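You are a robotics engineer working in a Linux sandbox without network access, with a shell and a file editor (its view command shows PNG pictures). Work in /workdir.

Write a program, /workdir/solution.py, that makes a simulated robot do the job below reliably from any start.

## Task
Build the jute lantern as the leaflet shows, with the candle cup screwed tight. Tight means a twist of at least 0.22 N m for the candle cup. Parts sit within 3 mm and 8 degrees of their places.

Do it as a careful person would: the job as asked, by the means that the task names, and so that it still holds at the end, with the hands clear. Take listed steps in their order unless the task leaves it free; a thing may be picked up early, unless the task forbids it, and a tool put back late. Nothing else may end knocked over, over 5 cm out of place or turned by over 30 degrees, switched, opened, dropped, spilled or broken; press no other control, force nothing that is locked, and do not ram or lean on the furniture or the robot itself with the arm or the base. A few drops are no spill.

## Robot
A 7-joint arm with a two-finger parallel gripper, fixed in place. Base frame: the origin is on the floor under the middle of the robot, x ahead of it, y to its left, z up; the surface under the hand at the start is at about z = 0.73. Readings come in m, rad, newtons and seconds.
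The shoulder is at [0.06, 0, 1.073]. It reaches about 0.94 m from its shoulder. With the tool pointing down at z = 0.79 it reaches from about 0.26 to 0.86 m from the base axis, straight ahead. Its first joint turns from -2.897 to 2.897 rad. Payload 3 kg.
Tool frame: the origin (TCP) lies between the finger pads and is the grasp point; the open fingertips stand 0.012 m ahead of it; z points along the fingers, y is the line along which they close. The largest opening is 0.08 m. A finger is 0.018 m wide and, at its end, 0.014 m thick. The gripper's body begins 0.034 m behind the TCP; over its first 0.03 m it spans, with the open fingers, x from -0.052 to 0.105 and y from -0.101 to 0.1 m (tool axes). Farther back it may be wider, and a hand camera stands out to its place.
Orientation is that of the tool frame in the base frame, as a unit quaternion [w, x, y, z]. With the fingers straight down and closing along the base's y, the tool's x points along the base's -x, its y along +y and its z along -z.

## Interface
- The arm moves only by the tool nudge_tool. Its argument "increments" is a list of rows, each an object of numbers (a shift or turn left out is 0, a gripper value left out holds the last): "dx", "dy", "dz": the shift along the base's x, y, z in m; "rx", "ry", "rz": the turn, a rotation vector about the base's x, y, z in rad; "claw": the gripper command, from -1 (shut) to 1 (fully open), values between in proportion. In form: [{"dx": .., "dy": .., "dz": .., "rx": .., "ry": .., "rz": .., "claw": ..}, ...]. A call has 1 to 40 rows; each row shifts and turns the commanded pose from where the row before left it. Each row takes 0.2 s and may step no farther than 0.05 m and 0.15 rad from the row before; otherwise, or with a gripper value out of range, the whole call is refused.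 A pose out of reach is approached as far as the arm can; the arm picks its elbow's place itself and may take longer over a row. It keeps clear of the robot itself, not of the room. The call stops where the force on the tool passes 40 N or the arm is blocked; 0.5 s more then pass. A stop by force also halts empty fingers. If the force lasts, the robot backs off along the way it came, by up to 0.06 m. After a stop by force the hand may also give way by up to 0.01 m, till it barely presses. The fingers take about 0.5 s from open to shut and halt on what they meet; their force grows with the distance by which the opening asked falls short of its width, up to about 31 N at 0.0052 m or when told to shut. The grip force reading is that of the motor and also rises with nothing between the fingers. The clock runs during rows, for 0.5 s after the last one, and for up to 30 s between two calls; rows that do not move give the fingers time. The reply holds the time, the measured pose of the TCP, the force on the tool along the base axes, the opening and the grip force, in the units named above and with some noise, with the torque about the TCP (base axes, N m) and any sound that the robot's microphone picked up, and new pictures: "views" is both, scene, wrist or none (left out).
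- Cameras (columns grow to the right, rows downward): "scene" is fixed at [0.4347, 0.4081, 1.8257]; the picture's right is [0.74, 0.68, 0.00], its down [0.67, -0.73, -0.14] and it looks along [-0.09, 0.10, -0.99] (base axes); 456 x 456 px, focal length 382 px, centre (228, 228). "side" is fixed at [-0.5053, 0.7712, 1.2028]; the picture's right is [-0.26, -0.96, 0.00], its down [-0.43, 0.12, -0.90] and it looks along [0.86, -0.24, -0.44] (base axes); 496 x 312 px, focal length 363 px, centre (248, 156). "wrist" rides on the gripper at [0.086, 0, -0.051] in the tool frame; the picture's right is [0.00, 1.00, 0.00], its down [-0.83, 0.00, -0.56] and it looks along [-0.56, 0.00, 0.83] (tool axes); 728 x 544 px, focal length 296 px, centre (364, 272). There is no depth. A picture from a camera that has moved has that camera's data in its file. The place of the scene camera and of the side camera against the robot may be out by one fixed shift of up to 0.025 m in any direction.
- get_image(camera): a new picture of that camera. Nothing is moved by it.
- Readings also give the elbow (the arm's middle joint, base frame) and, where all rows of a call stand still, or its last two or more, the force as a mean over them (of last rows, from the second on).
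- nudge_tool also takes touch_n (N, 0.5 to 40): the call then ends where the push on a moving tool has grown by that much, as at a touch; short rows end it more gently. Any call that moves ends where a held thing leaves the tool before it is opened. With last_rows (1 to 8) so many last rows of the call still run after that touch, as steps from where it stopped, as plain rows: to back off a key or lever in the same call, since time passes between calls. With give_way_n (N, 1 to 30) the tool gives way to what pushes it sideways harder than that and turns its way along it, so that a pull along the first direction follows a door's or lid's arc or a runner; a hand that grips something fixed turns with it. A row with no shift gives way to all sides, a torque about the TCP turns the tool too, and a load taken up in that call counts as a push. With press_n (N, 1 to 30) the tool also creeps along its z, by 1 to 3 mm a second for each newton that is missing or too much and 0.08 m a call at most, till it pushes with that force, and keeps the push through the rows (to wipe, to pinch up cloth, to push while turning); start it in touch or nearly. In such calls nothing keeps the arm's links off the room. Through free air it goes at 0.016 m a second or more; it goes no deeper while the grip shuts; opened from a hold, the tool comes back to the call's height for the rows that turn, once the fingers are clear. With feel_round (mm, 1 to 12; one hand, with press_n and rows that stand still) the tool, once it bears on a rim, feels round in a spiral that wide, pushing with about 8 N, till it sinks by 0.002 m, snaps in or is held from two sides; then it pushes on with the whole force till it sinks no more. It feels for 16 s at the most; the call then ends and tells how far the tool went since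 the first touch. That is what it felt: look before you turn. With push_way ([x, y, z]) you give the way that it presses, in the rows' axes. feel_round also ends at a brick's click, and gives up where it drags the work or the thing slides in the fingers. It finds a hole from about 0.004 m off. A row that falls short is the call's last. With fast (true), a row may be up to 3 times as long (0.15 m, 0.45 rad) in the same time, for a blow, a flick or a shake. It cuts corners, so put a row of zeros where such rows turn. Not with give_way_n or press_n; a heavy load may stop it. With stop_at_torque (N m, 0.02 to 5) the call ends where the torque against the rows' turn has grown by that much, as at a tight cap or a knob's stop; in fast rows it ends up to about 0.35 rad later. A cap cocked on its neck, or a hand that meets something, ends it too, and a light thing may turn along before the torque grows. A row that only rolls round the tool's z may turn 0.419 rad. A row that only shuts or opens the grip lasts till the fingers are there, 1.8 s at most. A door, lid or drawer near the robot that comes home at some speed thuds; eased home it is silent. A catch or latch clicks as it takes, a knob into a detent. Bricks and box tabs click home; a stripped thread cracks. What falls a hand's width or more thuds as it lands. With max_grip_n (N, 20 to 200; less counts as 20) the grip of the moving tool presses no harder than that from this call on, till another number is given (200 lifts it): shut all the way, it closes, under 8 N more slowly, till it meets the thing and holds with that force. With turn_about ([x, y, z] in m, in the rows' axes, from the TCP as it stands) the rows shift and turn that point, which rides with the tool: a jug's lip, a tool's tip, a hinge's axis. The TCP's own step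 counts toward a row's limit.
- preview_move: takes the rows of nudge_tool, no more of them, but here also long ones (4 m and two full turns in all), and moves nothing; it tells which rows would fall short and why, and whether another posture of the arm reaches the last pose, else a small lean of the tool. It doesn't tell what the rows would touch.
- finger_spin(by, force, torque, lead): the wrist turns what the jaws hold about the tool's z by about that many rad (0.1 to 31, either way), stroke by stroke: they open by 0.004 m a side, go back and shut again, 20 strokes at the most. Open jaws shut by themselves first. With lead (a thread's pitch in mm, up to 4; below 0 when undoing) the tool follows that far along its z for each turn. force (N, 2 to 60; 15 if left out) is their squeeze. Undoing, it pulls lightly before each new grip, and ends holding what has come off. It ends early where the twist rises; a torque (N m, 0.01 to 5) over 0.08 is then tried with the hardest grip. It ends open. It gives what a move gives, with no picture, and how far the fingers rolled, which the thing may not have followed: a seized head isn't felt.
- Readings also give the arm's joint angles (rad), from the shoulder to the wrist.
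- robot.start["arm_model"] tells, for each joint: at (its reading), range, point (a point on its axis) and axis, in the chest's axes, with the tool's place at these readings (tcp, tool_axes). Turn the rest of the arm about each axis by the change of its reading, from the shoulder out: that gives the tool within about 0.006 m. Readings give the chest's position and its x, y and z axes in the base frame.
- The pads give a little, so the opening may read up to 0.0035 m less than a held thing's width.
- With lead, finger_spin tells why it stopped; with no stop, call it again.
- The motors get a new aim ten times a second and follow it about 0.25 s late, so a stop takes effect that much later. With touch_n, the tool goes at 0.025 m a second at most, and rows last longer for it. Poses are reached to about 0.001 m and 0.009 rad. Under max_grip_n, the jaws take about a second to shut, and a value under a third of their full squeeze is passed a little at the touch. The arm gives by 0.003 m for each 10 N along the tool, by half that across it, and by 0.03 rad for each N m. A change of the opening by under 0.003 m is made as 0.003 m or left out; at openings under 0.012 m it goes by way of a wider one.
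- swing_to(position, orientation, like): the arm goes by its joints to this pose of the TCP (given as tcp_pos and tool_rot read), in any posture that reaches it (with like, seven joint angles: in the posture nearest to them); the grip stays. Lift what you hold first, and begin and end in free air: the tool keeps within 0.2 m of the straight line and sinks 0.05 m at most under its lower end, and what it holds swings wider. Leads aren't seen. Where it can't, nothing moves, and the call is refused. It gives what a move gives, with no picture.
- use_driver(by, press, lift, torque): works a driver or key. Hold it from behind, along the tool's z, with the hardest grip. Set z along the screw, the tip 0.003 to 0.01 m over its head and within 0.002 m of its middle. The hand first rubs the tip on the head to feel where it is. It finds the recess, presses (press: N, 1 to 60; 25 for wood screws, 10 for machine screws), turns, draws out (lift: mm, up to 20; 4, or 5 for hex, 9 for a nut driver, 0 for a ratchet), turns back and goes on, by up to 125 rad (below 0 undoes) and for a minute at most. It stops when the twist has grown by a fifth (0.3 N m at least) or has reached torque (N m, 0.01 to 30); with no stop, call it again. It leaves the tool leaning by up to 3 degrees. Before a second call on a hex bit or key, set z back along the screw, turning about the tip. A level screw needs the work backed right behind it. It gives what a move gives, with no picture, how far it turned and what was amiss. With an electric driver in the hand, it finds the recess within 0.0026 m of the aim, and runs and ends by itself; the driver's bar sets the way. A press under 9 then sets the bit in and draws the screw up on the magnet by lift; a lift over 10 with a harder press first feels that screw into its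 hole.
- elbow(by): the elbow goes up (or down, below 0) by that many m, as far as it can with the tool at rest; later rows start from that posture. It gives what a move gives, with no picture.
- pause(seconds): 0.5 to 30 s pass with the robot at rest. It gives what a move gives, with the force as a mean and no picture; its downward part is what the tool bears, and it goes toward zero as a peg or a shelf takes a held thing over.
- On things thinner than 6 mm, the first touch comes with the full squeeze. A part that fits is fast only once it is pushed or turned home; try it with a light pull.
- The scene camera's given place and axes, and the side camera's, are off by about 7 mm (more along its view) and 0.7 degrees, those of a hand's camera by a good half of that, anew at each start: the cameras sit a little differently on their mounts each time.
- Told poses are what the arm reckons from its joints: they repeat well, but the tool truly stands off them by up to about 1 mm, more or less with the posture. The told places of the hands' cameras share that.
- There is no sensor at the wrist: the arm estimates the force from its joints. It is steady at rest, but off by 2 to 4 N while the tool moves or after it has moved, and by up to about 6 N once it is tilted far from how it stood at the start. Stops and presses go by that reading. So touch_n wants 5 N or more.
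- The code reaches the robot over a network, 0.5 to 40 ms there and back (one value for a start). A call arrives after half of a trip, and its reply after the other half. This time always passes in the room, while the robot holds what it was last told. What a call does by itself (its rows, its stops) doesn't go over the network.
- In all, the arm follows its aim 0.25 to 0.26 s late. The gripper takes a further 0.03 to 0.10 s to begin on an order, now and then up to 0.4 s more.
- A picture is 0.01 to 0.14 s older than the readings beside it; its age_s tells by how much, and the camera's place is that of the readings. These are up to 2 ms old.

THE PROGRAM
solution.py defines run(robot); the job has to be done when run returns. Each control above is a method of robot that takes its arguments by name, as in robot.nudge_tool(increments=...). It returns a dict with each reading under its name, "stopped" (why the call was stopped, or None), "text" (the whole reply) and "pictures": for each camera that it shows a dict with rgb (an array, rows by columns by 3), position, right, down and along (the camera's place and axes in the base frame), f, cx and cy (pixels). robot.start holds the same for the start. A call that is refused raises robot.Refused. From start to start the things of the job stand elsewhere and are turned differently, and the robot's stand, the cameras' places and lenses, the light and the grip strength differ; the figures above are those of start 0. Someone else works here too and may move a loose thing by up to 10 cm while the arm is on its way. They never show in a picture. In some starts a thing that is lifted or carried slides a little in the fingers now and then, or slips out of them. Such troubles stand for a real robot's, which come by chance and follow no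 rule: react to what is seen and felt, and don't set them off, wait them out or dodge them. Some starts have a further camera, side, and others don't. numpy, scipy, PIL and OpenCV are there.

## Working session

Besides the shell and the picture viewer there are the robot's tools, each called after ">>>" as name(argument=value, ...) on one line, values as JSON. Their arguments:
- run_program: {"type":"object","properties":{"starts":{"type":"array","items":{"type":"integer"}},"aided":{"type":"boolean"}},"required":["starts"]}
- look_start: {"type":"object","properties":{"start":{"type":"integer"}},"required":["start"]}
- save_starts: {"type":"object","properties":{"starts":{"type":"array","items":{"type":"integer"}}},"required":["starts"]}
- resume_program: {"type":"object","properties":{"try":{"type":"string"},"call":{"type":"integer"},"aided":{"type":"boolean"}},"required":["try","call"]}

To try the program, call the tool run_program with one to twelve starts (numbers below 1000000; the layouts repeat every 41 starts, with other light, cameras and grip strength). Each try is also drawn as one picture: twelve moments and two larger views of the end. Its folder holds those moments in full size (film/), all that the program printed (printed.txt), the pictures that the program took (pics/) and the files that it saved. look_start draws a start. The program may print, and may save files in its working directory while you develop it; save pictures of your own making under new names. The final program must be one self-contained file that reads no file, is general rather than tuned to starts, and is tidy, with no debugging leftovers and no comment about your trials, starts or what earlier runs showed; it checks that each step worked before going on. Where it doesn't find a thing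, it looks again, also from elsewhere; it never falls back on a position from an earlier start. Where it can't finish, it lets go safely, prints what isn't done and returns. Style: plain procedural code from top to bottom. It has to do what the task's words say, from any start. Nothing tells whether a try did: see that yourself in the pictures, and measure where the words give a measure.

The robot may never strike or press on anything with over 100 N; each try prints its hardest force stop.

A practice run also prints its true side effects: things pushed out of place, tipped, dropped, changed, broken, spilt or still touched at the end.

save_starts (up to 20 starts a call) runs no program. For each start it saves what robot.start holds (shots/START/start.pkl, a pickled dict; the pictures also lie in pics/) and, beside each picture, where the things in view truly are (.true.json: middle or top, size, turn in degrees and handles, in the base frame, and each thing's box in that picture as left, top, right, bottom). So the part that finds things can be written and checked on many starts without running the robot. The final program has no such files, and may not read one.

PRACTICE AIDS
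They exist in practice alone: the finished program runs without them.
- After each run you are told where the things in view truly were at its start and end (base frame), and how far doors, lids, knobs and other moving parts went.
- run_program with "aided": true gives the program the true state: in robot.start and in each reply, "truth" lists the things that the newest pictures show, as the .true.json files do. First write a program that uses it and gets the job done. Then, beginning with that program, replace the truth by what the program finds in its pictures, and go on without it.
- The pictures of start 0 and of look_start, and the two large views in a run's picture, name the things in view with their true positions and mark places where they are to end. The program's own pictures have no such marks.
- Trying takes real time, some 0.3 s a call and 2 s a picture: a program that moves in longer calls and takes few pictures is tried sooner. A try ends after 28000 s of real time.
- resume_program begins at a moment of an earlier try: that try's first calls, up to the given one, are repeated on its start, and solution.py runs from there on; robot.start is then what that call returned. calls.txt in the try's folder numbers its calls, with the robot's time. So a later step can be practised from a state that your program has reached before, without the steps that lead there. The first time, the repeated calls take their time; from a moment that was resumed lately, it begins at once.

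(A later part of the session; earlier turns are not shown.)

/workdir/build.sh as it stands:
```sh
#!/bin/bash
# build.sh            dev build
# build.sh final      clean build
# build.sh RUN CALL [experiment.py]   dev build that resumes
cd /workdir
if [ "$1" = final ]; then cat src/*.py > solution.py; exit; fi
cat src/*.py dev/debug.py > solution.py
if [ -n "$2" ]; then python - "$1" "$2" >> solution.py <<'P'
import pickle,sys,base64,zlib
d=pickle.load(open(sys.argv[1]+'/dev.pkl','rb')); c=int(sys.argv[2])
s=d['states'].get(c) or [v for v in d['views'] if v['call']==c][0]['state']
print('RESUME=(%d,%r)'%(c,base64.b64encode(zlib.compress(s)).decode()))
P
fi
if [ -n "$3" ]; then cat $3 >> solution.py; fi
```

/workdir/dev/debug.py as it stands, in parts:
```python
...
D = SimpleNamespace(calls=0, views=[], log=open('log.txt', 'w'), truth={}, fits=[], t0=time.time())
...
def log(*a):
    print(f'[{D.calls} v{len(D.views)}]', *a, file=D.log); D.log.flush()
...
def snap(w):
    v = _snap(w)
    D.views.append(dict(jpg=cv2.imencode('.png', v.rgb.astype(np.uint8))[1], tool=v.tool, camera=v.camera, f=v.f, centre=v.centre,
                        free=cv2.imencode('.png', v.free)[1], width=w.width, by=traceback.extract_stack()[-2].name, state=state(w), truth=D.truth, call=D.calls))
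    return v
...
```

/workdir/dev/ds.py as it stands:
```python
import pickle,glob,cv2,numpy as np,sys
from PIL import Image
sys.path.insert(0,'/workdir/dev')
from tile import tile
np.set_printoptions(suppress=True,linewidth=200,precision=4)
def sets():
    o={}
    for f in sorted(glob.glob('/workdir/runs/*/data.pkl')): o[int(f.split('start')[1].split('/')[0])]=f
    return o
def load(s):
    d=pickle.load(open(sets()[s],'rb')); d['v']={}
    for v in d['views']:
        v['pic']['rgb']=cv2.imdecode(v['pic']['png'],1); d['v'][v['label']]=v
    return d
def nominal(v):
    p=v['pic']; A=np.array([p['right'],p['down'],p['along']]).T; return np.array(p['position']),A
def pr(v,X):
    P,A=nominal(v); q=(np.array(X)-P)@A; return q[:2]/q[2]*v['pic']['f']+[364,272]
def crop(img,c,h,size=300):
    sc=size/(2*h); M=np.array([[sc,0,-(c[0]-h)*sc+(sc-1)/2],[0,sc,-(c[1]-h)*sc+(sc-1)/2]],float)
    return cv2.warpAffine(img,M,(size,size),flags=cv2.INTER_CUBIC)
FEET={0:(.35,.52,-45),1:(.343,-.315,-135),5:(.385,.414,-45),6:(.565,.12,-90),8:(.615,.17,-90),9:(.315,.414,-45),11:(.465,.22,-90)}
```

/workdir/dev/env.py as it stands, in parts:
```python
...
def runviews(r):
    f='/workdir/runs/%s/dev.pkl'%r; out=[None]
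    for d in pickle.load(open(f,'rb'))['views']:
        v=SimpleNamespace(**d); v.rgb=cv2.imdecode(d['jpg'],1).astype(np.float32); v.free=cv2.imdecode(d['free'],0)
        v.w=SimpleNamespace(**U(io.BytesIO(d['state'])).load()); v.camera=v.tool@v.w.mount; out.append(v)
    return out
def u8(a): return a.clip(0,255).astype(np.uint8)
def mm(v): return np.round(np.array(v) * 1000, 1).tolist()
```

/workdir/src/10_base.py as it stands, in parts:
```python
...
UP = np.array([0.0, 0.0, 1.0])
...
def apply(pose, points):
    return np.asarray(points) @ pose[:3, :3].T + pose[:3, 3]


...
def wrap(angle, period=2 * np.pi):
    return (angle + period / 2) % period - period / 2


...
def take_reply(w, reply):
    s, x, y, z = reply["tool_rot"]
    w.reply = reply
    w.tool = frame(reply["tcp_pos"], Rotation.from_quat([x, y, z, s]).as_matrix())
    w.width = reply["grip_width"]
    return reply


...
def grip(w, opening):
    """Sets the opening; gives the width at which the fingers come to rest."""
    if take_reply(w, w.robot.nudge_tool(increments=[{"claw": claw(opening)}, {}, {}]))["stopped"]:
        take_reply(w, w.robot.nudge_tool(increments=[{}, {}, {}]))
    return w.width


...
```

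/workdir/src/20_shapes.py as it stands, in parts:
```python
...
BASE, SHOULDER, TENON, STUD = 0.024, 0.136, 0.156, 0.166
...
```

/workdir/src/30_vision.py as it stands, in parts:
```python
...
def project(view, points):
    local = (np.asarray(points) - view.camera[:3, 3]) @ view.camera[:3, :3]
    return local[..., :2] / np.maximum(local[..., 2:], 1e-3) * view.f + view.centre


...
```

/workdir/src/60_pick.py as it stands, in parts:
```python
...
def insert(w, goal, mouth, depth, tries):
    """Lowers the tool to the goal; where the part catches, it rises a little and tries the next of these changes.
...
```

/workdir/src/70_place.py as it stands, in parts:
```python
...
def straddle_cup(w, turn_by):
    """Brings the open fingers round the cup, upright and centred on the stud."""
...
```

```bash
cd /workdir; python - <<'P'
import sys; sys.path.insert(0,'/workdir/dev')
from env import *
V=runviews('046_start60')
for i in (1,2,4,22,23,45): print(i,[t for t in V[i].truth if 'cup' in t['name']][0], mm(V[i].tool[:3,3]))
ims=[]
for i in (1,2,23,45):
    v=V[i]; c=project(v,apply(v.w.foot,UP*(TENON+0.01))); ims.append(crop(u8(v.rgb),c,80,390))
Image.fromarray(np.hstack(ims)).save('v/a.png')
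P
ls runs/046_start60; head -c 600 runs/046_start60/printed.txt; head -12 runs/024_start1/log.txt | cut -c1-200;  head -8 runs/025_start1/log.txt | cut -c1-200; cut -c1-220 runs/022_start1/log.txt | sed "s/{'by.*'lead': 1.0}//" | tail -30
```

```text
1 {'name': 'candle cup', 'centre': [0.465, 0.07, 0.902], 'size': [0.044, 0.044, 0.024], 'yaw': 157.0, 'tilt': 0, 'foot_top_z': [0.89, 0.914]} [464.8, 70.1, 948.4]
2 {'name': 'candle cup', 'centre': [0.465, 0.07, 0.898], 'size': [0.044, 0.044, 0.024], 'yaw': -163.0, 'tilt': 0, 'foot_top_z': [0.886, 0.91]} [464.9, 70.3, 907.1]
4 {'name': 'candle cup', 'centre': [0.465, 0.07, 0.898], 'size': [0.044, 0.044, 0.024], 'yaw': -163.0, 'tilt': 0, 'foot_top_z': [0.886, 0.91]} [464.6, 70.1, 907.0]
22 {'name': 'candle cup', 'centre': [0.465, 0.07, 0.897], 'size': [0.044, 0.044, 0.024], 'yaw': 43.0, 'tilt': 0, 'foot_top_z': [0.885, 0.909]} [465.6, 69.4, 906.5]
23 {'name': 'candle cup', 'centre': [0.465, 0.07, 0.898], 'size': [0.044, 0.044, 0.024], 'yaw': 43.0, 'tilt': 0, 'foot_top_z': [0.886, 0.91]} [465.6, 69.4, 906.5]
45 {'name': 'candle cup', 'centre': [0.465, 0.07, 0.898], 'size': [0.044, 0.044, 0.024], 'yaw': -111.0, 'tilt': 0, 'foot_top_z': [0.886, 0.91]} [464.9, 69.4, 905.0]
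calls.txt
dev.pkl
film
film.png
log.txt
pics
printed.txt
solution.py
[308 v0] start [ 0.3425 -0.3151  0.9142] ([9.0, -46.0, -135.0], [0.343, -0.315, 0.898])
[310 v0] finger_spin {'by': 3.1, 'force': 20, 'torque': 0.3, 'lead': 1.0} the twist at the wrist rose to the torque asked for [0.3425, -0.3149, 0.904] 0.663 [-0.41 -0.06 -0.44  2.63 -0.02  0.59 -1.05]
[311 v0] ([-32.0, -48.0, -137.0], [0.343, -0.315, 0.898])
[311 v0] ngles: [-0.414, -0.061, -0.435, 2.63, -0.021, 0.593, -1.047] | elbow: [0.097, -0.054, 1.3931] | chest position: [-0.0001, -0.0, 1.073] | chest axes: [[1.0, 0.0, 0.0], [0.0, 1.0, 0.0], [0.0, 0
[314 v0] grip 0.0433 26.2 [-0.3, 1.1, 0.4] ([-32.0, -48.0, -137.0], [0.343, -0.315, 0.898])
[318 v0] -1 44 [0.15, 0.01, 0.14] 0.1 0.0433 0.9043 [1.3, 1.3, 1.2] [-37.0, -48.0, -137.0]
[322 v0] -1 38 [0.05, 0.02, 0.16] 0.08 0.0433 0.9043 [0.5, 1.4, 1.7] [-43.0, -48.0, -137.0]
[326 v0] -1 32 [0.11, 0.13, 0.05] 0.1 0.0433 0.9043 [0.2, 1.3, 1.1] [-49.0, -49.0, -137.0]
[330 v0] -1 26 [-0.03, 0.08, 0.15] 0.07 0.0433 0.9043 [1.4, -0.6, 0.7] [-55.0, -49.0, -137.0]
[334 v0] -1 20 [0.14, 0.07, 0.05] 0.09 0.0433 0.9043 [0.1, 1.2, 0.3] [-61.0, -49.0, -137.0]
[338 v0] -1 14 [0.2, 0.03, 0.18] 0.14 0.0429 0.9042 [2.7, -0.8, 0.9] [-64.0, -49.0, -137.0]
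[342 v0] -1 8 [0.26, 0.16, 0.15] 0.19 0.0426 0.9042 [1.9, 0.9, 0.0] [-67.0, -49.0, -138.0]
[308 v0] start ([9.0, -46.0, -135.0], 144.0) [{'name': 'candle cup', 'centre': [0.343, -0.315, 0.898], 'size': [0.044, 0.044, 0.024], 'yaw': 9.0, 'tilt': 0, 'foot_top_z': [0.886, 0.91]}]
[313 v0] speed 0.02 85 0.0437 ([27.0, -46.0, -135.0], 162.0)
[316 v0]  T 0.1 from -0.02 stopped 83 -0.06 0.0437 [26.0, -46.0, -135.0] 161.0
[319 v0]  T 0.15 from 0.02 - 50 -0.12 0.0437 [-8.0, -46.0, -135.0] 127.0
[322 v0]  T 0.2 from -0.03 stopped 20 -0.11 0.0437 [-37.0, -47.0, -135.0] 98.0
[325 v0]  T 0.25 from -0.08 stopped 18 -0.15 0.0437 [-40.0, -47.0, -135.0] 95.0
[328 v0]  T 0.3 from -0.07 stopped 16 -0.22 0.0437 [-42.0, -47.0, -135.0] 93.0
[331 v0]  T 0.35 from -0.25 stopped 15 -0.13 0.0437 [-42.0, -47.0, -135.0] 93.0
[371 v35] examine panel e=0.51 at [251.5, -533.4, 738.3] lean 0.0 err [-0.5, -0.4, 0.3] yaw 0.0 pitch 0 open 0.023 wrist 1.2 room 17.299999237060547
[377 v36] pick e=0.28 bias [0.0, -0.0, 0.0] width 5.3 f 26.4 inhand [-0.1, -0.1, 74.2] j [-1.5  0.4  0.2  2.2 -0.2  0.6 -1.9]
[383 v38] check_grip e=0.56 n=1 slide [-0.3, 0.3, -0.0] twist [ 0.3  0.  -0.4] err [0.1, 0.3, 0.0] yaw 1.4
[383 v38] locate e=0.79 top [342.3, -314.5, 885.9] moved [-0.1, 0.1, 0.3] yaw 41.5 lean [-0.11  0.29]
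[387 v38]   stop  [0.3099, -0.3436, 0.9459] [0.4, 1.0, 3.8] 0.0053
[387 v38] insert calls 3 off [-0.2, -0.3, 3.1] F [0.4, 1.0, 3.8]
[391 v39] confirm panel e=0.46 off [0.3, -0.2, -0.0] err [-0.8, 0.1, -0.4] yaw 0.5 t=743 real=878
[391 v39] ===== 12 panel
[396 v41] examine panel e=0.60 at [119.6, -601.7, 737.9] lean 0.0 err [-0.4, 0.3, -0.1] yaw 0.1 pitch 0 open 0.015 wrist 1.5 room 11.899999618530273
[402 v42] pick e=0.55 bias [-0.4, -0.0, -0.1] width 5.3 f 25.6 inhand [-0.1, 0.2, 75.1] j [-1.5  0.5  0.   2.  -0.   0.6 -2.3]
[408 v44] check_grip e=0.73 n=1 slide [0.0, -0.2, 0.1] twist [ 0.2  0.  -0.9] err [-0.0, -0.9, -0.6] yaw 0.3
[408 v44] locate e=0.76 top [342.5, -314.7, 885.6] moved [0.2, -0.2, -0.3] yaw 41.5 lean [-0.1   0.25]
[412 v44]   stop  [0.3141, -0.2819, 0.9458] [1.0, -0.3, 5.1] 0.0053
[412 v44] insert calls 3 off [0.0, 0.0, 2.5] F [1.0, -0.3, 5.1]
[416 v45] confirm panel e=0.54 off [-0.1, -0.7, 0.8] err [0.1, -0.4, -0.8] yaw 0.5 t=784 real=926
[416 v45] ===== 13 panel
[421 v47] examine panel e=0.56 at [156.3, -635.9, 738.3] lean 0.0 err [-0.7, 0.1, 0.3] yaw 0.1 pitch 0 open 0.023 wrist 1.4 room 20.0
[427 v48] pick e=0.46 bias [0.0, -0.0, 0.0] width 5.3 f 26.2 inhand [-0.0, -0.4, 74.6] j [-1.5  0.6  0.1  1.8 -0.1  0.7 -2.2]
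[433 v50] check_grip e=0.67 n=1 slide [-0.4, 0.2, 0.1] twist [ 0.2  0.2 -0.3] err [0.2, -0.8, 0.2] yaw 1.6
[433 v50] locate e=0.66 top [342.4, -315.0, 886.1] moved [-0.1, -0.3, 0.5] yaw 41.5 lean [-0.11  0.26]
[437 v50]   stop  [0.3718, -0.3467, 0.9465] [0.2, 1.9, 4.5] 0.0053
[437 v50] insert calls 3 off [0.5, 0.0, 3.4] F [0.2, 1.9, 4.5]
[441 v51] confirm panel e=0.52 off [-0.4, -0.5, 0.0] err [0.1, -0.1, -0.5] yaw 0.5 t=824 real=974
[441 v51] ===== 14 roof
[446 v53] examine roof e=0.52 at [-55.7, -514.5, 738.0] lean 0.0 err [-0.7, -0.5, 0.0] yaw -0.2 pitch 0 open 0.036 wrist -0.1 room 20.0
[452 v54] pick e=0.58 bias [0.0, -0.1, -0.5] width 19.0 f 26.1 inhand [0.7, -0.6, 33.0] j [-1.7  0.4 -0.1  2.3  0.1  0.4 -0.8]
[458 v56] check_grip e=0.50 n=1 slide [0.2, 0.1, -0.4] twist [-0.1  0.1  0. ] err [0.5, -0.9, -0.8] yaw 0.4
[458 v56] locate e=0.58 top [342.3, -315.0, 885.9] moved [-0.1, 0.0, -0.2] yaw 41.2 lean [-0.12  0.28]
[462 v56] insert calls 3 off [0.0, -0.1, 2.0] F [1.1, 1.4, 3.2]
[466 v57] confirm roof e=0.57 off [0.5, -0.4, 0.2] err [-0.3, 0.2, 0.4] yaw 0.2 t=861 real=1007
```

View /workdir/v/a.png

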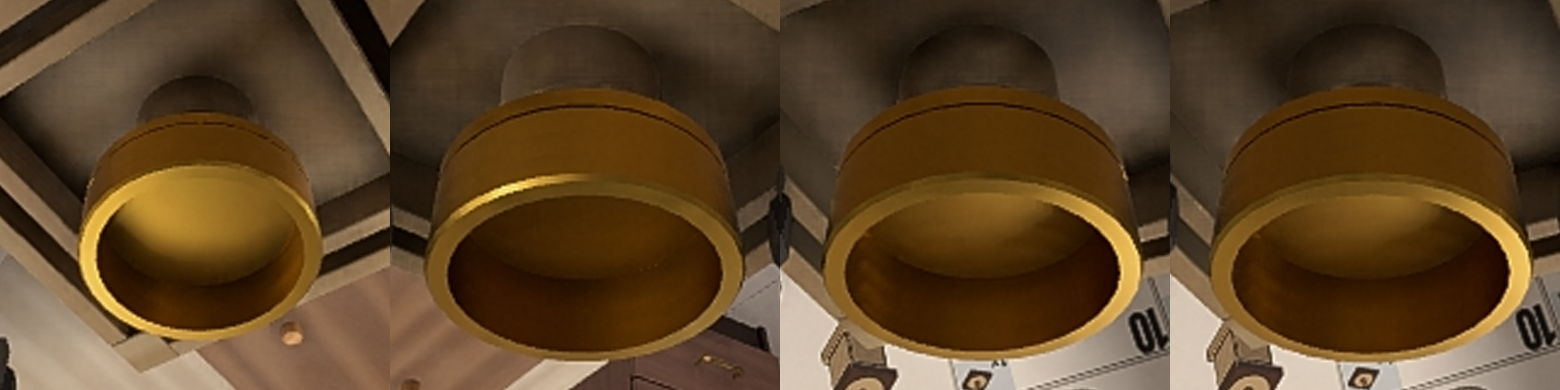

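```bash
cd /workdir; cat > dev/x.py <<'P'
def experiment(w):
    def tell(tag):
        snap(w); T = {t['name'][-4:]: t for t in D.truth}
        log(tag, 'floor', T['loor']['yaw'], 'rel', wrap(T[' cup']['yaw'] - T['loor']['yaw'], 360), 'z', T[' cup']['centre'][2], 'Tz', w.reply['ft_torque'][2], 'Fz', w.reply['force'][2])
    straddle_cup(w, 2.0); grip(w, 0.0); tell('gripped')
    for n in range(8):
        r = take_reply(w, w.robot.nudge_tool(increments=[{'rz': -0.05}] * 3)); tell('on')
    for n in range(14):
        r = take_reply(w, w.robot.nudge_tool(increments=[{'rz': 0.05}] * 3)); tell('back')
    grip(w, 0.06); tell('open')
P
./build.sh runs/046_start60 397 dev/x.py
```

```text
(no output)
```

>>> resume_program(try="046_start60", call=397, aided=true)

```text
start 60: the program ran to its end; ended at 755 s after 49 calls; force stops 1, the hardest at 40 N; side effects: none; picture: runs/047_start60/film.png
truly, at the start (base frame, m): wound drum middle [0.519, 0.349, 0.749], turned 67.0 degrees; walnut disc middle [0.371, 0.451, 0.743], turned -71.0 degrees; wound drum middle [0.435, 0.455, 0.749], turned -90.0 degrees; walnut disc middle [0.325, 0.365, 0.743], turned -90.0 degrees; wound drum middle [0.501, 0.485, 0.748], turned -5.0 degrees; walnut disc middle [0.455, 0.244, 0.743], turned -131.0 degrees; wound drum middle [0.42, 0.345, 0.747], turned -35.0 degrees; slotted lantern floor middle [0.338, -0.108, 0.748], turned -26.0 degrees; battery candle middle [0.43, -0.368, 0.764], turned 86.0 degrees; wound shade panel middle [0.521, -0.149, 0.783], turned -89.0 degrees; wound shade panel middle [0.571, -0.148, 0.783], turned -89.0 degrees; wound shade panel middle [0.524, -0.289, 0.783], turned -89.0 degrees; wound shade panel middle [0.574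, -0.288, 0.783], turned -89.0 degrees; lantern roof middle [0.322, -0.284, 0.756], turned 104.0 degrees; candle cup middle [0.451, -0.16, 0.75], turned 91.0 degrees; lantern foot middle [0.465, 0.07, 0.813], turned -90.0 degrees
truly, at the end (base frame, m): wound drum middle [0.464, 0.07, 0.765], turned 44.0 degrees; walnut disc middle [0.464, 0.069, 0.843], turned -122.0 degrees; wound drum middle [0.464, 0.07, 0.797], turned -69.0 degrees; walnut disc middle [0.465, 0.07, 0.813], turned -115.0 degrees; wound drum middle [0.464, 0.069, 0.828], turned -32.0 degrees; walnut disc middle [0.464, 0.07, 0.781], turned -132.0 degrees; wound drum middle [0.464, 0.069, 0.857], turned -62.0 degrees; slotted lantern floor middle [0.464, 0.07, 0.876], turned 17.0 degrees; battery candle middle [0.43, -0.368, 0.764], turned 86.0 degrees; wound shade panel middle [0.521, -0.149, 0.783], turned -89.0 degrees; wound shade panel middle [0.571, -0.148, 0.783], turned -89.0 degrees; wound shade panel middle [0.524, -0.289, 0.783], turned -89.0 degrees; wound shade panel middle [0.574, -0.288, 0.783], turned -89.0 degrees; lantern roof middle [0.322, -0.284, 0.756], turned 104.0 degrees; candle cup middle [0.464, 0.07, 0.898], turned -59.0 degrees; lantern foot middle [0.464, 0.07, 0.813], turned -69.0 degrees
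```

```bash
cd /workdir; cut -c1-200 runs/047_start60/log.txt
```

```text
[400 v1] gripped floor -4.0 rel -107.0 z 0.897 Tz -0.08 Fz 4.7
[402 v2] on floor -12.0 rel -107.0 z 0.897 Tz -0.09 Fz 0.5
[404 v3] on floor -16.0 rel -110.0 z 0.897 Tz -0.05 Fz 5.0
[406 v4] on floor -22.0 rel -112.0 z 0.897 Tz -0.04 Fz 9.4
[408 v5] on floor -27.0 rel -113.0 z 0.897 Tz 0.12 Fz -1.6
[410 v6] on floor -30.0 rel -114.0 z 0.897 Tz 0.05 Fz -1.9
[412 v7] on floor -36.0 rel -116.0 z 0.897 Tz -0.25 Fz -0.5
[414 v8] on floor -42.0 rel -118.0 z 0.897 Tz 0.18 Fz 9.9
[416 v9] on floor -50.0 rel -118.0 z 0.897 Tz 0.26 Fz 0.9
[418 v10] back floor -45.0 rel -116.0 z 0.897 Tz -0.39 Fz -0.5
[420 v11] back floor -39.0 rel -114.0 z 0.897 Tz -0.16 Fz -0.3
[422 v12] back floor -35.0 rel -110.0 z 0.897 Tz -0.36 Fz -1.0
[423 v12]   stop stopped in row 2: the force on the tool passed its limit at  [0.4643, 0.0695, 0.9045] [-3.2, -0.3, 3.3] 0.0422
[424 v13] back floor -35.0 rel -109.0 z 0.897 Tz -0.04 Fz -2.5
[426 v14] back floor -29.0 rel -107.0 z 0.897 Tz -0.41 Fz -2.0
[428 v15] back floor -24.0 rel -104.0 z 0.897 Tz -0.04 Fz -0.9
[430 v16] back floor -19.0 rel -100.0 z 0.897 Tz -0.2 Fz 0.0
[432 v17] back floor -13.0 rel -97.0 z 0.897 Tz -0.1 Fz -3.3
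[434 v18] back floor -10.0 rel -92.0 z 0.897 Tz -0.12 Fz -0.5
[436 v19] back floor -4.0 rel -89.0 z 0.897 Tz -0.31 Fz 4.2
[438 v20] back floor -1.0 rel -84.0 z 0.897 Tz -0.11 Fz 0.9
[440 v21] back floor 4.0 rel -80.0 z 0.897 Tz -0.13 Fz 1.1
[442 v22] back floor 12.0 rel -79.0 z 0.897 Tz 0.0 Fz 0.4
[444 v23] back floor 17.0 rel -76.0 z 0.897 Tz -0.22 Fz 5.5
[446 v24] open floor 17.0 rel -76.0 z 0.898 Tz -0.11 Fz -2.7
```

```bash
cd /workdir; cat > dev/x.py <<'P'
def experiment(w):
    def rel():
        snap(w); T = {t['name'][-4:]: t for t in D.truth}
        return T['loor']['yaw'], wrap(T[' cup']['yaw'] - T['loor']['yaw'], 360)
    def nudge(rows): return take_reply(w, w.robot.nudge_tool(increments=rows))
    for n in range(4):
        straddle_cup(w, 0.8)
        take_reply(w, w.robot.finger_spin(by=6.3, force=20, torque=0.2, lead=1.0))
    for k in range(16):
        straddle_cup(w, 1.4); grip(w, 0.0); a = rel()
        if k < 10:
            T = {1: [], -1: []}
            for rep in range(2):
                for way in (-1, 1):
                    nudge([{'rz': way * 0.03}])
                    T[way] += [nudge([{'rz': way * 0.025}])['ft_torque'][2] for _ in range(5)]
                    if rep == 0 and way == -1: b = rel()
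            log('at', a, 'after 9 deg', b, 'twist %.3f' % ((np.mean(T[-1]) - np.mean(T[1])) / 2), 'on %.2f back %.2f sd %.2f' % (np.mean(T[-1]), np.mean(T[1]), np.std(T[-1])))
        else: log('at', a)
        nudge([{'dz': -0.001}] * (3 if k < 10 else 6) + [{}])
        r = nudge([{'rz': -0.05}] * (7 if k < 10 else 20))
        if k >= 10: log('pressed', r['force'], r['ft_torque'], rel())
        grip(w, 0.06)
P
./build.sh runs/043_start60 298 dev/x.py
```

```text
(no output)
```

>>> resume_program(try="043_start60", call=298, aided=true)

```text
start 60: the program ran to its end; ended at 967 s after 363 calls; force stops 1, the hardest at 54 N; side effects: none; picture: runs/048_start60/film.png
truly, at the start (base frame, m): wound drum middle [0.519, 0.349, 0.749], turned 67.0 degrees; walnut disc middle [0.371, 0.451, 0.743], turned -71.0 degrees; wound drum middle [0.435, 0.455, 0.749], turned -90.0 degrees; walnut disc middle [0.325, 0.365, 0.743], turned -90.0 degrees; wound drum middle [0.501, 0.485, 0.748], turned -5.0 degrees; walnut disc middle [0.455, 0.244, 0.743], turned -131.0 degrees; wound drum middle [0.42, 0.345, 0.747], turned -35.0 degrees; slotted lantern floor middle [0.338, -0.108, 0.748], turned -26.0 degrees; battery candle middle [0.43, -0.368, 0.764], turned 86.0 degrees; wound shade panel middle [0.521, -0.149, 0.783], turned -89.0 degrees; wound shade panel middle [0.571, -0.148, 0.783], turned -89.0 degrees; wound shade panel middle [0.524, -0.289, 0.783], turned -89.0 degrees; wound shade panel middle [0.574, -0.288, 0.783], turned -89.0 degrees; lantern roof middle [0.322, -0.284, 0.756], turned 104.0 degrees; candle cup middle [0.451, -0.16, 0.75], turned 91.0 degrees; lantern foot middle [0.465, 0.07, 0.813], turned -90.0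 degrees
truly, at the end (base frame, m): wound drum middle [0.462, 0.069, 0.765], turned 133.0 degrees; walnut disc middle [0.462, 0.069, 0.843], turned -30.0 degrees; wound drum middle [0.462, 0.069, 0.797], turned 21.0 degrees; walnut disc middle [0.462, 0.069, 0.813], turned -25.0 degrees; wound drum middle [0.462, 0.069, 0.828], turned 60.0 degrees; walnut disc middle [0.462, 0.069, 0.781], turned -43.0 degrees; wound drum middle [0.462, 0.069, 0.857], turned 30.0 degrees; slotted lantern floor middle [0.462, 0.069, 0.876], turned 109.0 degrees; battery candle middle [0.43, -0.368, 0.764], turned 86.0 degrees; wound shade panel middle [0.521, -0.149, 0.783], turned -89.0 degrees; wound shade panel middle [0.571, -0.148, 0.783], turned -89.0 degrees; wound shade panel middle [0.524, -0.289, 0.783], turned -89.0 degrees; wound shade panel middle [0.574, -0.288, 0.783], turned -89.0 degrees; lantern roof middle [0.322, -0.284, 0.756], turned 104.0 degrees; candle cup middle [0.462, 0.069, 0.898], turned 51.0 degrees; lantern foot middle [0.462, 0.069, 0.813], turned 20.0 degrees
```

```bash
cd /workdir; grep -v "finger_spin\|locate" runs/048_start60/log.txt | cut -c1-200
```

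```text
[336 v3] at (-2.0, 153.0) after 9 deg (-2.0, 145.0) twist 0.074 on -0.03 back -0.18 sd 0.10
[367 v5] at (-2.0, 134.0) after 9 deg (-2.0, 125.0) twist 0.062 on -0.00 back -0.13 sd 0.12
[398 v7] at (-2.0, 114.0) after 9 deg (-3.0, 106.0) twist 0.149 on 0.05 back -0.25 sd 0.08
[403 v7]   stop stopped in row 1: the force on the tool passed its limit at  [0.463, 0.0684, 0.9052] [-1.6, -1.3, 0.2] 0.0436
[430 v9] at (0.0, 92.0) after 9 deg (0.0, 83.0) twist 0.012 on -0.07 back -0.09 sd 0.08
[461 v11] at (0.0, 72.0) after 9 deg (-4.0, 68.0) twist 0.063 on -0.03 back -0.15 sd 0.07
[492 v13] at (0.0, 52.0) after 9 deg (0.0, 43.0) twist 0.065 on -0.01 back -0.14 sd 0.05
[523 v15] at (0.0, 32.0) after 9 deg (0.0, 24.0) twist 0.079 on -0.01 back -0.17 sd 0.12
[554 v17] at (2.0, 11.0) after 9 deg (-2.0, 9.0) twist 0.169 on 0.11 back -0.23 sd 0.11
[585 v19] at (1.0, -6.0) after 9 deg (-1.0, -13.0) twist 0.325 on 0.23 back -0.42 sd 0.08
[616 v21] at (1.0, -29.0) after 9 deg (-7.0, -29.0) twist 0.196 on 0.07 back -0.33 sd 0.13
[622 v22] at (-1.0, -46.0)
[625 v23] pressed [0.5, -2.1, 12.2] [0.06, 0.16, 0.74] (-41.0, -58.0)
[629 v24] at (-41.0, -57.0)
[632 v25] pressed [1.9, -0.8, 3.5] [-0.15, 0.21, 0.39] (-72.0, -58.0)
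[636 v26] at (-72.0, -58.0)
[639 v27] pressed [0.6, -4.0, 10.7] [-0.2, -0.21, 0.63] (-127.0, -58.0)
[643 v28] at (-127.0, -57.0)
[646 v29] pressed [-1.1, -0.8, 6.5] [0.04, -0.08, 0.53] (-163.0, -58.0)
[650 v30] at (-163.0, -58.0)
[653 v31] pressed [-1.6, -1.9, 9.5] [-0.66, -0.34, 0.62] (143.0, -58.0)
[657 v32] at (143.0, -58.0)
[660 v33] pressed [0.5, -1.7, 6.2] [-0.25, -0.21, 0.33] (109.0, -58.0)
```

```bash
cd /workdir; cat > dev/t_turns.py <<'P'
import sys; sys.path.insert(0,'/workdir/dev')
from env import *
for r in sorted(sum([glob.glob('/workdir/runs/%s*'%a) for a in sys.argv[1:]],[])):
    try: D=pickle.load(open(r+'/dev.pkl','rb'))['views']
    except Exception: continue
    L=[]
    for d in D:
        T={t['name'][-4:]:t for t in d['truth']}
        if ' cup' in T and 'loor' in T and T[' cup']['centre'][2]>0.89 and np.linalg.norm(np.array(T[' cup']['centre'][:2])-T['loor']['centre'][:2])<0.003 and T[' cup']['centre'][2]<0.904:
            L.append((d['by'],T[' cup']['yaw'],T['loor']['yaw'],T.get('foot',{}).get('yaw'),T[' cup']['centre'][2]))
    if len(L)<3: continue
    a=L[0]; sp=[l for l in L if l[4]<0.9]
    if not sp: continue
    f=lambda b:wrap((a[1]-a[2])-(b[1]-b[2])-60,360)+60
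    print(r.split('/')[-1],'past 4 turns: after spin %d, end %d'%(f(sp[0]),f(sp[-1])),'floor turned',wrap(sp[-1][2]-a[2],360),'z',a[4],sp[-1][4])
P
python dev/t_turns.py 030 031 033 043; grep -n "===== 10" runs/043_start47/log.txt runs/043_start41/log.txt runs/033_start1/log.txt
```

```text
030_start0 past 4 turns: after spin 57, end 94 floor turned -13.0 z 0.902 0.898
030_start10 past 4 turns: after spin 42, end 115 floor turned -9.0 z 0.902 0.898
030_start4 past 4 turns: after spin 53, end 114 floor turned -10.0 z 0.902 0.898
030_start6 past 4 turns: after spin 63, end 121 floor turned -10.0 z 0.902 0.898
030_start8 past 4 turns: after spin 65, end 132 floor turned -10.0 z 0.902 0.898
030_start9 past 4 turns: after spin 55, end 175 floor turned -13.0 z 0.902 0.898
031_start11 past 4 turns: after spin 38, end 134 floor turned -13.0 z 0.902 0.898
031_start12 past 4 turns: after spin 49, end 130 floor turned -11.0 z 0.902 0.898
031_start13 past 4 turns: after spin 69, end 151 floor turned -9.0 z 0.902 0.898
031_start14 past 4 turns: after spin 71, end 102 floor turned -11.0 z 0.902 0.898
031_start15 past 4 turns: after spin 67, end 127 floor turned -13.0 z 0.902 0.898
031_start16 past 4 turns: after spin 63, end 101 floor turned -13.0 z 0.902 0.898
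031_start17 past 4 turns: after spin 28, end 86 floor turned -10.0 z 0.902 0.898
031_start18 past 4 turns: after spin 62, end 121 floor turned -10.0 z 0.902 0.898
033_start1 past 4 turns: after spin -7, end -5 floor turned -11.0 z 0.902 0.898
033_start12 past 4 turns: after spin -1, end 1 floor turned -5.0 z 0.902 0.898
033_start15 past 4 turns: after spin -3, end -1 floor turned -11.0 z 0.902 0.898
033_start2 past 4 turns: after spin -2, end 0 floor turned -15.0 z 0.902 0.898
033_start5 past 4 turns: after spin 0, end 1 floor turned -4.0 z 0.902 0.898
033_start8 past 4 turns: after spin -2, end 6 floor turned -5.0 z 0.902 0.898
043_start41 past 4 turns: after spin 120, end 128 floor turned -12.0 z 0.902 0.898
043_start47 past 4 turns: after spin 58, end 138 floor turned -13.0 z 0.902 0.898
043_start54 past 4 turns: after spin 68, end 117 floor turned -12.0 z 0.902 0.898
043_start58 past 4 turns: after spin 53, end 118 floor turned -9.0 z 0.902 0.898
043_start60 past 4 turns: after spin 215, end 215 floor turned -131.0 z 0.902 0.898
runs/043_start47/log.txt:71:[290 v74] ===== 10 candle cup
runs/043_start41/log.txt:75:[293 v74] ===== 10 candle cup
runs/033_start1/log.txt:20:[100 v32] ===== 10 candle cup
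```

```bash
cd /workdir; cat > dev/x.py <<'P'
def experiment(w):
    def rel():
        snap(w); T = {t['name'][-4:]: t for t in D.truth}
        return T['loor']['yaw'], T[' cup']['yaw'] - T['loor']['yaw']
    def nudge(rows): return take_reply(w, w.robot.nudge_tool(increments=rows))
    f0, r0 = rel()
    for n in range(6):
        straddle_cup(w, 0.8)
        if take_reply(w, w.robot.finger_spin(by=6.3, force=20, torque=0.3, lead=1.0))['stopped']: break
    for k in range(3):
        straddle_cup(w, 2.0); grip(w, 0.0); f, r = rel(); log('gripped', f - f0, (r0 - r) % 360, w.reply['force'])
        nudge([{'dz': -0.001}] * 2 + [{}])
        for n in range(10):
            T = [nudge([{'rz': -0.05, 'dz': -0.000008}])['ft_torque'][2] for _ in range(3)]
            f, r = rel(); log('floor', wrap(f - f0, 360), 'past', (r0 - r) % 360, 'T %.2f' % np.mean(T), T, 'F', w.reply['force'])
            if abs(wrap(f - f0, 360)) > 25: break
        grip(w, 0.06)
        if abs(wrap(f - f0, 360)) > 25: break
P
./build.sh runs/043_start47 290 dev/x.py
```

```text
(no output)
```

>>> resume_program(try="043_start47", call=290, aided=true)

```text
start 47: the program ran to its end; ended at 609 s after 140 calls; force stops 1, the hardest at 40 N; side effects: none; picture: runs/049_start47/film.png
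truly, at the start (base frame, m): wound drum middle [0.517, 0.274, 0.749], turned -161.0 degrees; walnut disc middle [0.439, 0.544, 0.743], turned 25.0 degrees; wound drum middle [0.562, 0.478, 0.749], turned 146.0 degrees; walnut disc middle [0.433, 0.469, 0.743], turned 67.0 degrees; wound drum middle [0.633, 0.393, 0.748], turned 123.0 degrees; walnut disc middle [0.492, 0.468, 0.743], turned -21.0 degrees; wound drum middle [0.507, 0.382, 0.747], turned 46.0 degrees; slotted lantern floor middle [0.458, -0.097, 0.748], turned -1.0 degrees; battery candle middle [0.578, -0.16, 0.764], turned 107.0 degrees; wound shade panel middle [0.621, -0.072, 0.783], turned -91.0 degrees; wound shade panel middle [0.671, -0.073, 0.783], turned -91.0 degrees; wound shade panel middle [0.618, -0.212, 0.783], turned -91.0 degrees; wound shade panel middle [0.668, -0.213, 0.783], turned -91.0 degrees; lantern roof middle [0.519, -0.282, 0.756], turned -160.0 degrees; candle cup middle [0.551, -0.081, 0.75], turned 89.0 degrees; shade board middle [0.535, -0.141, 0.739], turned -91.0 degrees
truly, at the end (base frame, m): wound drum middle [0.565, 0.12, 0.765], turned 177.0 degrees; walnut disc middle [0.564, 0.121, 0.813], turned -17.0 degrees; wound drum middle [0.565, 0.121, 0.797], turned 102.0 degrees; walnut disc middle [0.565, 0.121, 0.843], turned 45.0 degrees; wound drum middle [0.565, 0.12, 0.828], turned 101.0 degrees; walnut disc middle [0.565, 0.121, 0.781], turned 2.0 degrees; wound drum middle [0.565, 0.121, 0.857], turned 23.0 degrees; slotted lantern floor middle [0.565, 0.12, 0.876], turned -3.0 degrees; battery candle middle [0.578, -0.16, 0.764], turned 107.0 degrees; wound shade panel middle [0.621, -0.072, 0.783], turned -91.0 degrees; wound shade panel middle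 [0.671, -0.073, 0.783], turned -91.0 degrees; wound shade panel middle [0.618, -0.212, 0.783], turned -91.0 degrees; wound shade panel middle [0.668, -0.213, 0.783], turned -91.0 degrees; lantern roof middle [0.519, -0.282, 0.756], turned -160.0 degrees; candle cup middle [0.565, 0.12, 0.9], turned -63.0 degrees; lantern foot middle [0.565, 0.12, 0.813], turned -90.0 degrees
```

```bash
cd /workdir; grep -v "locate" runs/049_start47/log.txt | sed "s/{'by.*'lead': 1.0}//" | cut -c1-150
```

```text
[295 v2] finger_spin  the force on the tool passed its limit at 40 N (the readings are from after the stop); the commanded pose is now the measured on
[298 v3] gripped 0.0 320.0 [0.2, 0.3, 1.3]
[303 v4] floor 0.0 past 329.0 T -0.06 [-0.04, -0.06, -0.09] F [-2.5, -0.5, 6.0]
[307 v5] floor 0.0 past 337.0 T -0.12 [-0.06, -0.11, -0.19] F [-3.8, -0.2, 6.3]
[311 v6] floor 0.0 past 346.0 T -0.02 [-0.07, 0.0, 0.01] F [-3.2, -0.1, 5.7]
[315 v7] floor 0.0 past 355.0 T 0.01 [0.0, -0.05, 0.09] F [-1.8, -0.5, 5.1]
[319 v8] floor 0.0 past 3.0 T 0.00 [0.08, -0.05, -0.02] F [-2.1, -0.8, 7.2]
[323 v9] floor 0.0 past 12.0 T 0.10 [0.07, 0.06, 0.16] F [-2.9, 0.1, 6.4]
[327 v10] floor 0.0 past 20.0 T 0.11 [0.09, 0.12, 0.12] F [-6.2, -2.2, 6.1]
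[331 v11] floor 0.0 past 29.0 T 0.02 [0.06, -0.01, 0.02] F [-5.6, -1.8, 6.4]
[335 v12] floor 0.0 past 37.0 T 0.08 [0.07, 0.15, 0.02] F [-4.9, -2.8, 7.2]
[339 v13] floor 0.0 past 46.0 T -0.04 [-0.11, -0.05, 0.03] F [-4.6, -1.8, 7.2]
[343 v14] gripped 0.0 46.0 [-1.3, -1.2, 0.9]
[348 v15] floor 0.0 past 54.0 T 0.15 [0.14, 0.12, 0.19] F [-2.0, 1.0, 6.1]
[352 v16] floor 0.0 past 63.0 T 0.03 [0.08, 0.03, -0.01] F [-1.9, -1.0, 5.6]
[356 v17] floor 0.0 past 72.0 T -0.07 [-0.11, -0.02, -0.08] F [-1.9, -0.3, 4.7]
[360 v18] floor 0.0 past 80.0 T 0.04 [0.0, 0.01, 0.1] F [-2.6, 0.4, 7.1]
[364 v19] floor 0.0 past 89.0 T -0.08 [-0.17, -0.05, -0.01] F [-1.0, -0.4, 5.8]
[368 v20] floor 0.0 past 97.0 T 0.05 [-0.03, 0.0, 0.19] F [-2.6, -1.0, 6.0]
[372 v21] floor 0.0 past 105.0 T 0.05 [0.1, 0.0, 0.04] F [-2.2, -0.5, 5.7]
[376 v22] floor 0.0 past 114.0 T -0.02 [-0.02, -0.08, 0.05] F [-2.5, -1.9, 5.5]
[380 v23] floor 0.0 past 123.0 T 0.04 [0.08, 0.08, -0.03] F [-2.3, -0.8, 6.2]
[384 v24] floor 0.0 past 131.0 T -0.05 [-0.15, -0.01, 0.02] F [-1.6, -0.5, 3.6]
[388 v25] gripped 0.0 131.0 [0.9, -0.3, 2.3]
[393 v26] floor 0.0 past 140.0 T -0.08 [-0.03, -0.11, -0.1] F [-1.7, -0.2, 6.8]
[397 v27] floor 0.0 past 148.0 T -0.03 [0.05, 0.02, -0.15] F [-1.1, -0.5, 5.4]
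[401 v28] floor 0.0 past 157.0 T -0.11 [-0.09, -0.13, -0.1] F [-1.7, -0.3, 5.0]
[405 v29] floor 0.0 past 165.0 T -0.10 [-0.06, -0.19, -0.06] F [-3.1, -0.1, 5.6]
[409 v30] floor 0.0 past 174.0 T -0.03 [-0.09, -0.06, 0.05] F [-2.0, -2.0, 5.7]
[413 v31] floor 0.0 past 183.0 T -0.20 [-0.24, -0.08, -0.28] F [-2.6, -0.7, 6.0]
[417 v32] floor 0.0 past 191.0 T -0.20 [-0.08, -0.21, -0.3] F [-2.5, -1.6, 6.0]
[421 v33] floor 0.0 past 200.0 T -0.17 [-0.26, -0.11, -0.14] F [-1.7, -0.5, 4.5]
[425 v34] floor 0.0 past 208.0 T -0.02 [-0.23, 0.04, 0.13] F [-2.5, -0.4, 7.0]
[429 v35] floor 0.0 past 217.0 T -0.01 [-0.04, 0.03, -0.03] F [-2.2, -1.3, 6.4]
```

```bash
cd /workdir; python - <<'P'
s=open('dev/x.py').read()
s=s.replace("f0, r0 = rel()","grip(w, 0.06); f0, r0 = rel(); r0 += 217")
s=s.replace("if take_reply(w, w.robot.finger_spin(by=6.3, force=20, torque=0.3, lead=1.0))['stopped']: break","if 'twist' in (take_reply(w, w.robot.finger_spin(by=6.3, force=20, torque=0.3, lead=1.0))['stopped'] or ''): break")
s=s.replace("'T %.2f' % np.mean(T), T, 'F', w.reply['force'])","'T %.2f' % np.mean(T), 'Fz', w.reply['force'][2])")
open('dev/x.py','w').write(s)
P
./build.sh runs/049_start47 429 dev/x.py
```

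```text
(no output)
```

>>> resume_program(try="049_start47", call=429, aided=true)

```text
start 47: the program ran to its end; ended at 770 s after 94 calls; force stops 1, the hardest at 40 N; side effects: none; picture: runs/050_start47/film.png
truly, at the start (base frame, m): wound drum middle [0.517, 0.274, 0.749], turned -161.0 degrees; walnut disc middle [0.439, 0.544, 0.743], turned 25.0 degrees; wound drum middle [0.562, 0.478, 0.749], turned 146.0 degrees; walnut disc middle [0.433, 0.469, 0.743], turned 67.0 degrees; wound drum middle [0.633, 0.393, 0.748], turned 123.0 degrees; walnut disc middle [0.492, 0.468, 0.743], turned -21.0 degrees; wound drum middle [0.507, 0.382, 0.747], turned 46.0 degrees; slotted lantern floor middle [0.458, -0.097, 0.748], turned -1.0 degrees; battery candle middle [0.578, -0.16, 0.764], turned 107.0 degrees; wound shade panel middle [0.621, -0.072, 0.783], turned -91.0 degrees; wound shade panel middle [0.671, -0.073, 0.783], turned -91.0 degrees; wound shade panel middle [0.618, -0.212, 0.783], turned -91.0 degrees; wound shade panel middle [0.668, -0.213, 0.783], turned -91.0 degrees; lantern roof middle [0.519, -0.282, 0.756], turned -160.0 degrees; candle cup middle [0.551, -0.081, 0.75], turned 89.0 degrees; shade board middle [0.535, -0.141, 0.739], turned -91.0 degrees
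truly, at the end (base frame, m): wound drum middle [0.564, 0.119, 0.765], turned 148.0 degrees; walnut disc middle [0.564, 0.12, 0.813], turned -46.0 degrees; wound drum middle [0.565, 0.119, 0.797], turned 73.0 degrees; walnut disc middle [0.565, 0.12, 0.843], turned 16.0 degrees; wound drum middle [0.564, 0.119, 0.828], turned 72.0 degrees; walnut disc middle [0.565, 0.119, 0.781], turned -27.0 degrees; wound drum middle [0.565, 0.12, 0.857], turned -6.0 degrees; slotted lantern floor middle [0.564, 0.119, 0.876], turned -32.0 degrees; battery candle middle [0.578, -0.16, 0.764], turned 107.0 degrees; wound shade panel middle [0.621, -0.072, 0.783], turned -91.0 degrees; wound shade panel middle [0.671, -0.073, 0.783], turned -91.0 degrees; wound shade panel middle [0.618, -0.212, 0.783], turned -91.0 degrees; wound shade panel middle [0.668, -0.213, 0.783], turned -91.0 degrees; lantern roof middle [0.519, -0.282, 0.756], turned -160.0 degrees; candle cup middle [0.564, 0.119, 0.898], turned -80.0 degrees; lantern foot middle [0.564, 0.119, 0.813], turned -119.0 degrees
```

```bash
cd /workdir; grep -v "locate" runs/050_start47/log.txt | sed "s/{'by.*'lead': 1.0}//" | cut -c1-130
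```

```text
[433 v1] finger_spin  None [0.5647, 0.1199, 0.9067] 6.301 [ 0.04  0.17  0.19  2.33 -0.04  0.65 -0.75]
[435 v1] finger_spin  None [0.5644, 0.1196, 0.9062] 6.301 [ 0.04  0.17  0.18  2.33 -0.04  0.64 -0.75]
[437 v1] finger_spin  the twist at the wrist rose to the torque asked for [0.5644, 0.1197, 0.9073] 3.368 [ 0.    0.17  0.23  2.33 
[440 v2] gripped 0.0 79.0 [-0.1, -0.1, -0.1]
[445 v3] floor 0.0 past 87.0 T 0.12 Fz 4.9
[449 v4] floor 0.0 past 96.0 T 0.12 Fz 5.6
[453 v5] floor 0.0 past 104.0 T -0.02 Fz 6.3
[457 v6] floor 0.0 past 113.0 T -0.07 Fz 8.2
[461 v7] floor 0.0 past 122.0 T -0.05 Fz 6.5
[465 v8] floor 0.0 past 130.0 T -0.02 Fz 4.0
[469 v9] floor 0.0 past 139.0 T -0.00 Fz 9.2
[473 v10] floor 0.0 past 147.0 T 0.05 Fz 6.4
[477 v11] floor 0.0 past 156.0 T -0.03 Fz 5.5
[481 v12] floor 0.0 past 164.0 T 0.07 Fz 5.7
[485 v13] gripped 0.0 164.0 [-4.8, -0.8, 9.2]
[490 v14] floor 0.0 past 172.0 T -0.07 Fz 9.1
[494 v15] floor 0.0 past 181.0 T -0.04 Fz 6.9
[498 v16] floor 0.0 past 189.0 T -0.03 Fz 8.0
[502 v17] floor 0.0 past 198.0 T 0.03 Fz 8.6
[506 v18] floor 0.0 past 205.0 T 0.30 Fz 5.5
[510 v19] floor -6.0 past 205.0 T 0.64 Fz 4.2
[514 v20] floor -14.0 past 204.0 T 0.50 Fz 4.5
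[518 v21] floor -22.0 past 204.0 T 0.42 Fz 5.1
[522 v22] floor -29.0 past 205.0 T 0.51 Fz 4.8
```

```bash
cd /workdir; awk '/===== 14 panel/{c++} c>=1' runs/043_start54/log.txt | grep -v "  stop" | cut -c1-190 | head -14;  awk '/===== 14 panel/{c++} c>=1' runs/043_start54/log.txt | grep "  stop" | head -4; echo; awk '/===== 7 white/{c++} c>=1' runs/043_start58/log.txt | grep -v "  stop\|swing\|in take" | cut -c1-230 | head -24
```

```text
[404 v103] ===== 14 panel
[409 v105] examine panel e=0.49 at [721.6, 295.7, 740.5] lean 10.2 err [-1.5, 6.2, 1.8] yaw -0.4 pitch 0 open 0.023 wrist 1.2 room 20.0
[415 v106] take e=0.34 bias [0.1, 0.0, 0.3] width 5.6 f 20.8 inhand [-0.3, -0.9, 74.8] j [ 0.1  0.9  0.4  1.4 -0.2  0.9 -2. ]
[421 v108] check_grip e=0.47 n=1 slide [0.8, 0.8, 0.5] twist [ 0.5 -0.  -0.4] err [6.4, 2.2, 0.9] yaw 0.3
[421 v108] locate e=0.74 top [422.3, 449.3, 886.4] moved [0.0, -0.2, 0.4] yaw 33.0 lean [ 0.13 -0.04]
[473 v108] TROUBLE in insert the panel does not go in last fit 0.14
[480 v108] set_down [721.6, 295.7, 740.5] F [1.0, -1.1, -1.6] j [ 0.1  0.8  0.4  1.4 -0.1  0.9 -2. ]
[488 v110] find_lantern_again [422.4, 449.7, 730.4]
[488 v110] ===== 14 panel
[500 v114] rummage fallen panel  .
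[500 v114] survey roof[571,106]51 panel[725,271]61 panel[615,381]39
[505 v116] examine panel e=0.34 at [724.7, 273.0, 738.3] lean 0.0 err [-2.3, -5.0, 0.3] yaw 0.7 pitch 0 open 0.023 wrist 1.2 room 20.0
[511 v117] take e=0.43 bias [-0.4, -0.0, 0.8] width 5.6 f 20.6 inhand [-0.5, 0.0, 75.0] j [ 0.1  0.9  0.4  1.5 -0.4  0.9 -1.8]
[517 v119] check_grip e=0.62 n=1 slide [1.4, -1.0, -1.2] twist [ 0.2 -0.2 -0.5] err [0.4, -0.5, 1.4] yaw 0.3
[425 v108]   stop  [0.3988, 0.4865, 0.9542] [-0.1, -2.0, 2.0] 0.0056
[427 v108]   stop  [0.3977, 0.4855, 0.9544] [1.0, -3.7, 2.2] 0.0056
[429 v108]   stop  [0.3987, 0.4847, 0.9541] [-1.4, -2.1, 1.9] 0.0056
[431 v108]   stop  [0.3982, 0.4861, 0.954] [0.7, -0.8, 1.1] 0.0056

[222 v56] ===== 7 white drum
[261 v68] rummage white drum 0.23@[645.2, 67.4, 743.2] lean 12 .
[261 v68] survey floor[310,-107]83 roof[348,-316]60 cup[435,-90]65 candle[458,-322]69 panel[501,-249]74 panel[496,-109]72 panel[546,-107]69 panel[552,-247]65
[266 v70] TROUBLE in examine the white drum does not look right from close by last fit 0.14
[271 v71] find_lantern_again [464.6, 119.6, 730.0]
[271 v71] ===== 7 white drum
[307 v83] rummage white drum 0.20@[726.7, 192.8, 727.8] lean 12 .
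[307 v83] survey floor[310,-107]84 roof[348,-316]60 cup[435,-90]66 candle[458,-322]68 panel[501,-248]74 panel[495,-110]72 panel[545,-107]70 panel[552,-247]63
[307 v83] TROUBLE in examine the hand has no room to take the white drum last fit 0.14
[312 v84] find_lantern_again [464.4, 119.5, 730.0]
[312 v84] ===== 7 white drum
[348 v96] rummage white drum 0.18@[638.2, 57.3, 753.9] lean 11 .
[348 v96] survey floor[310,-108]82 roof[348,-316]59 cup[435,-90]68 candle[458,-322]66 panel[502,-249]75 panel[496,-109]72 panel[546,-107]65 panel[551,-247]63
[353 v98] TROUBLE in examine the white drum does not look right from close by last fit 0.2
[359 v99] find_lantern_again [464.5, 119.4, 730.0]
[359 v99] ===== 7 white drum
[397 v111] rummage white drum 0.26@[403.9, 386.2, 750.2] lean 11 .
[397 v111] survey floor[310,-108]84 roof[348,-316]60 cup[435,-89]68 candle[458,-322]71 panel[502,-249]76 panel[495,-109]72 panel[546,-107]69 panel[551,-247]65
[402 v113] examine white drum e=0.42 at [398.6, 379.7, 742.6] lean 9.8 err [0.1, -2.9, 4.4] yaw 0.0 pitch 0 open 0.056 wrist -0.1 room 13.399999618530273
[408 v114] take e=0.34 bias [0.0, 0.8, 0.8] width 36.8 f 7.8 inhand [0.1, -0.4, 16.8] j [ 0.5  0.5  0.3  2.2 -0.6  0.6 -0.2]
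[414 v116] check_grip e=0.29 n=1 slide [0.4, -0.2, -0.0] twist [-0.4  0.2 -0. ] err [-0.5, -3.5, 3.9] yaw 0.0
[414 v116] locate e=0.42 top [464.6, 119.4, 886.7] moved [0.1, 0.0, 0.7] yaw -0.0 lean [0.01 0.02]
[438 v116] insert calls 22 off [-0.1, -2.7, 0.8] F [0.5, 1.0, 3.9]
[442 v117] is_seated True white drum views 1 like 1.00 e=0.56 off [-0.1, -0.2, -2.0] err [0.6, 0.4, 0.7] yaw 0.0 t=1106 real=1453
```

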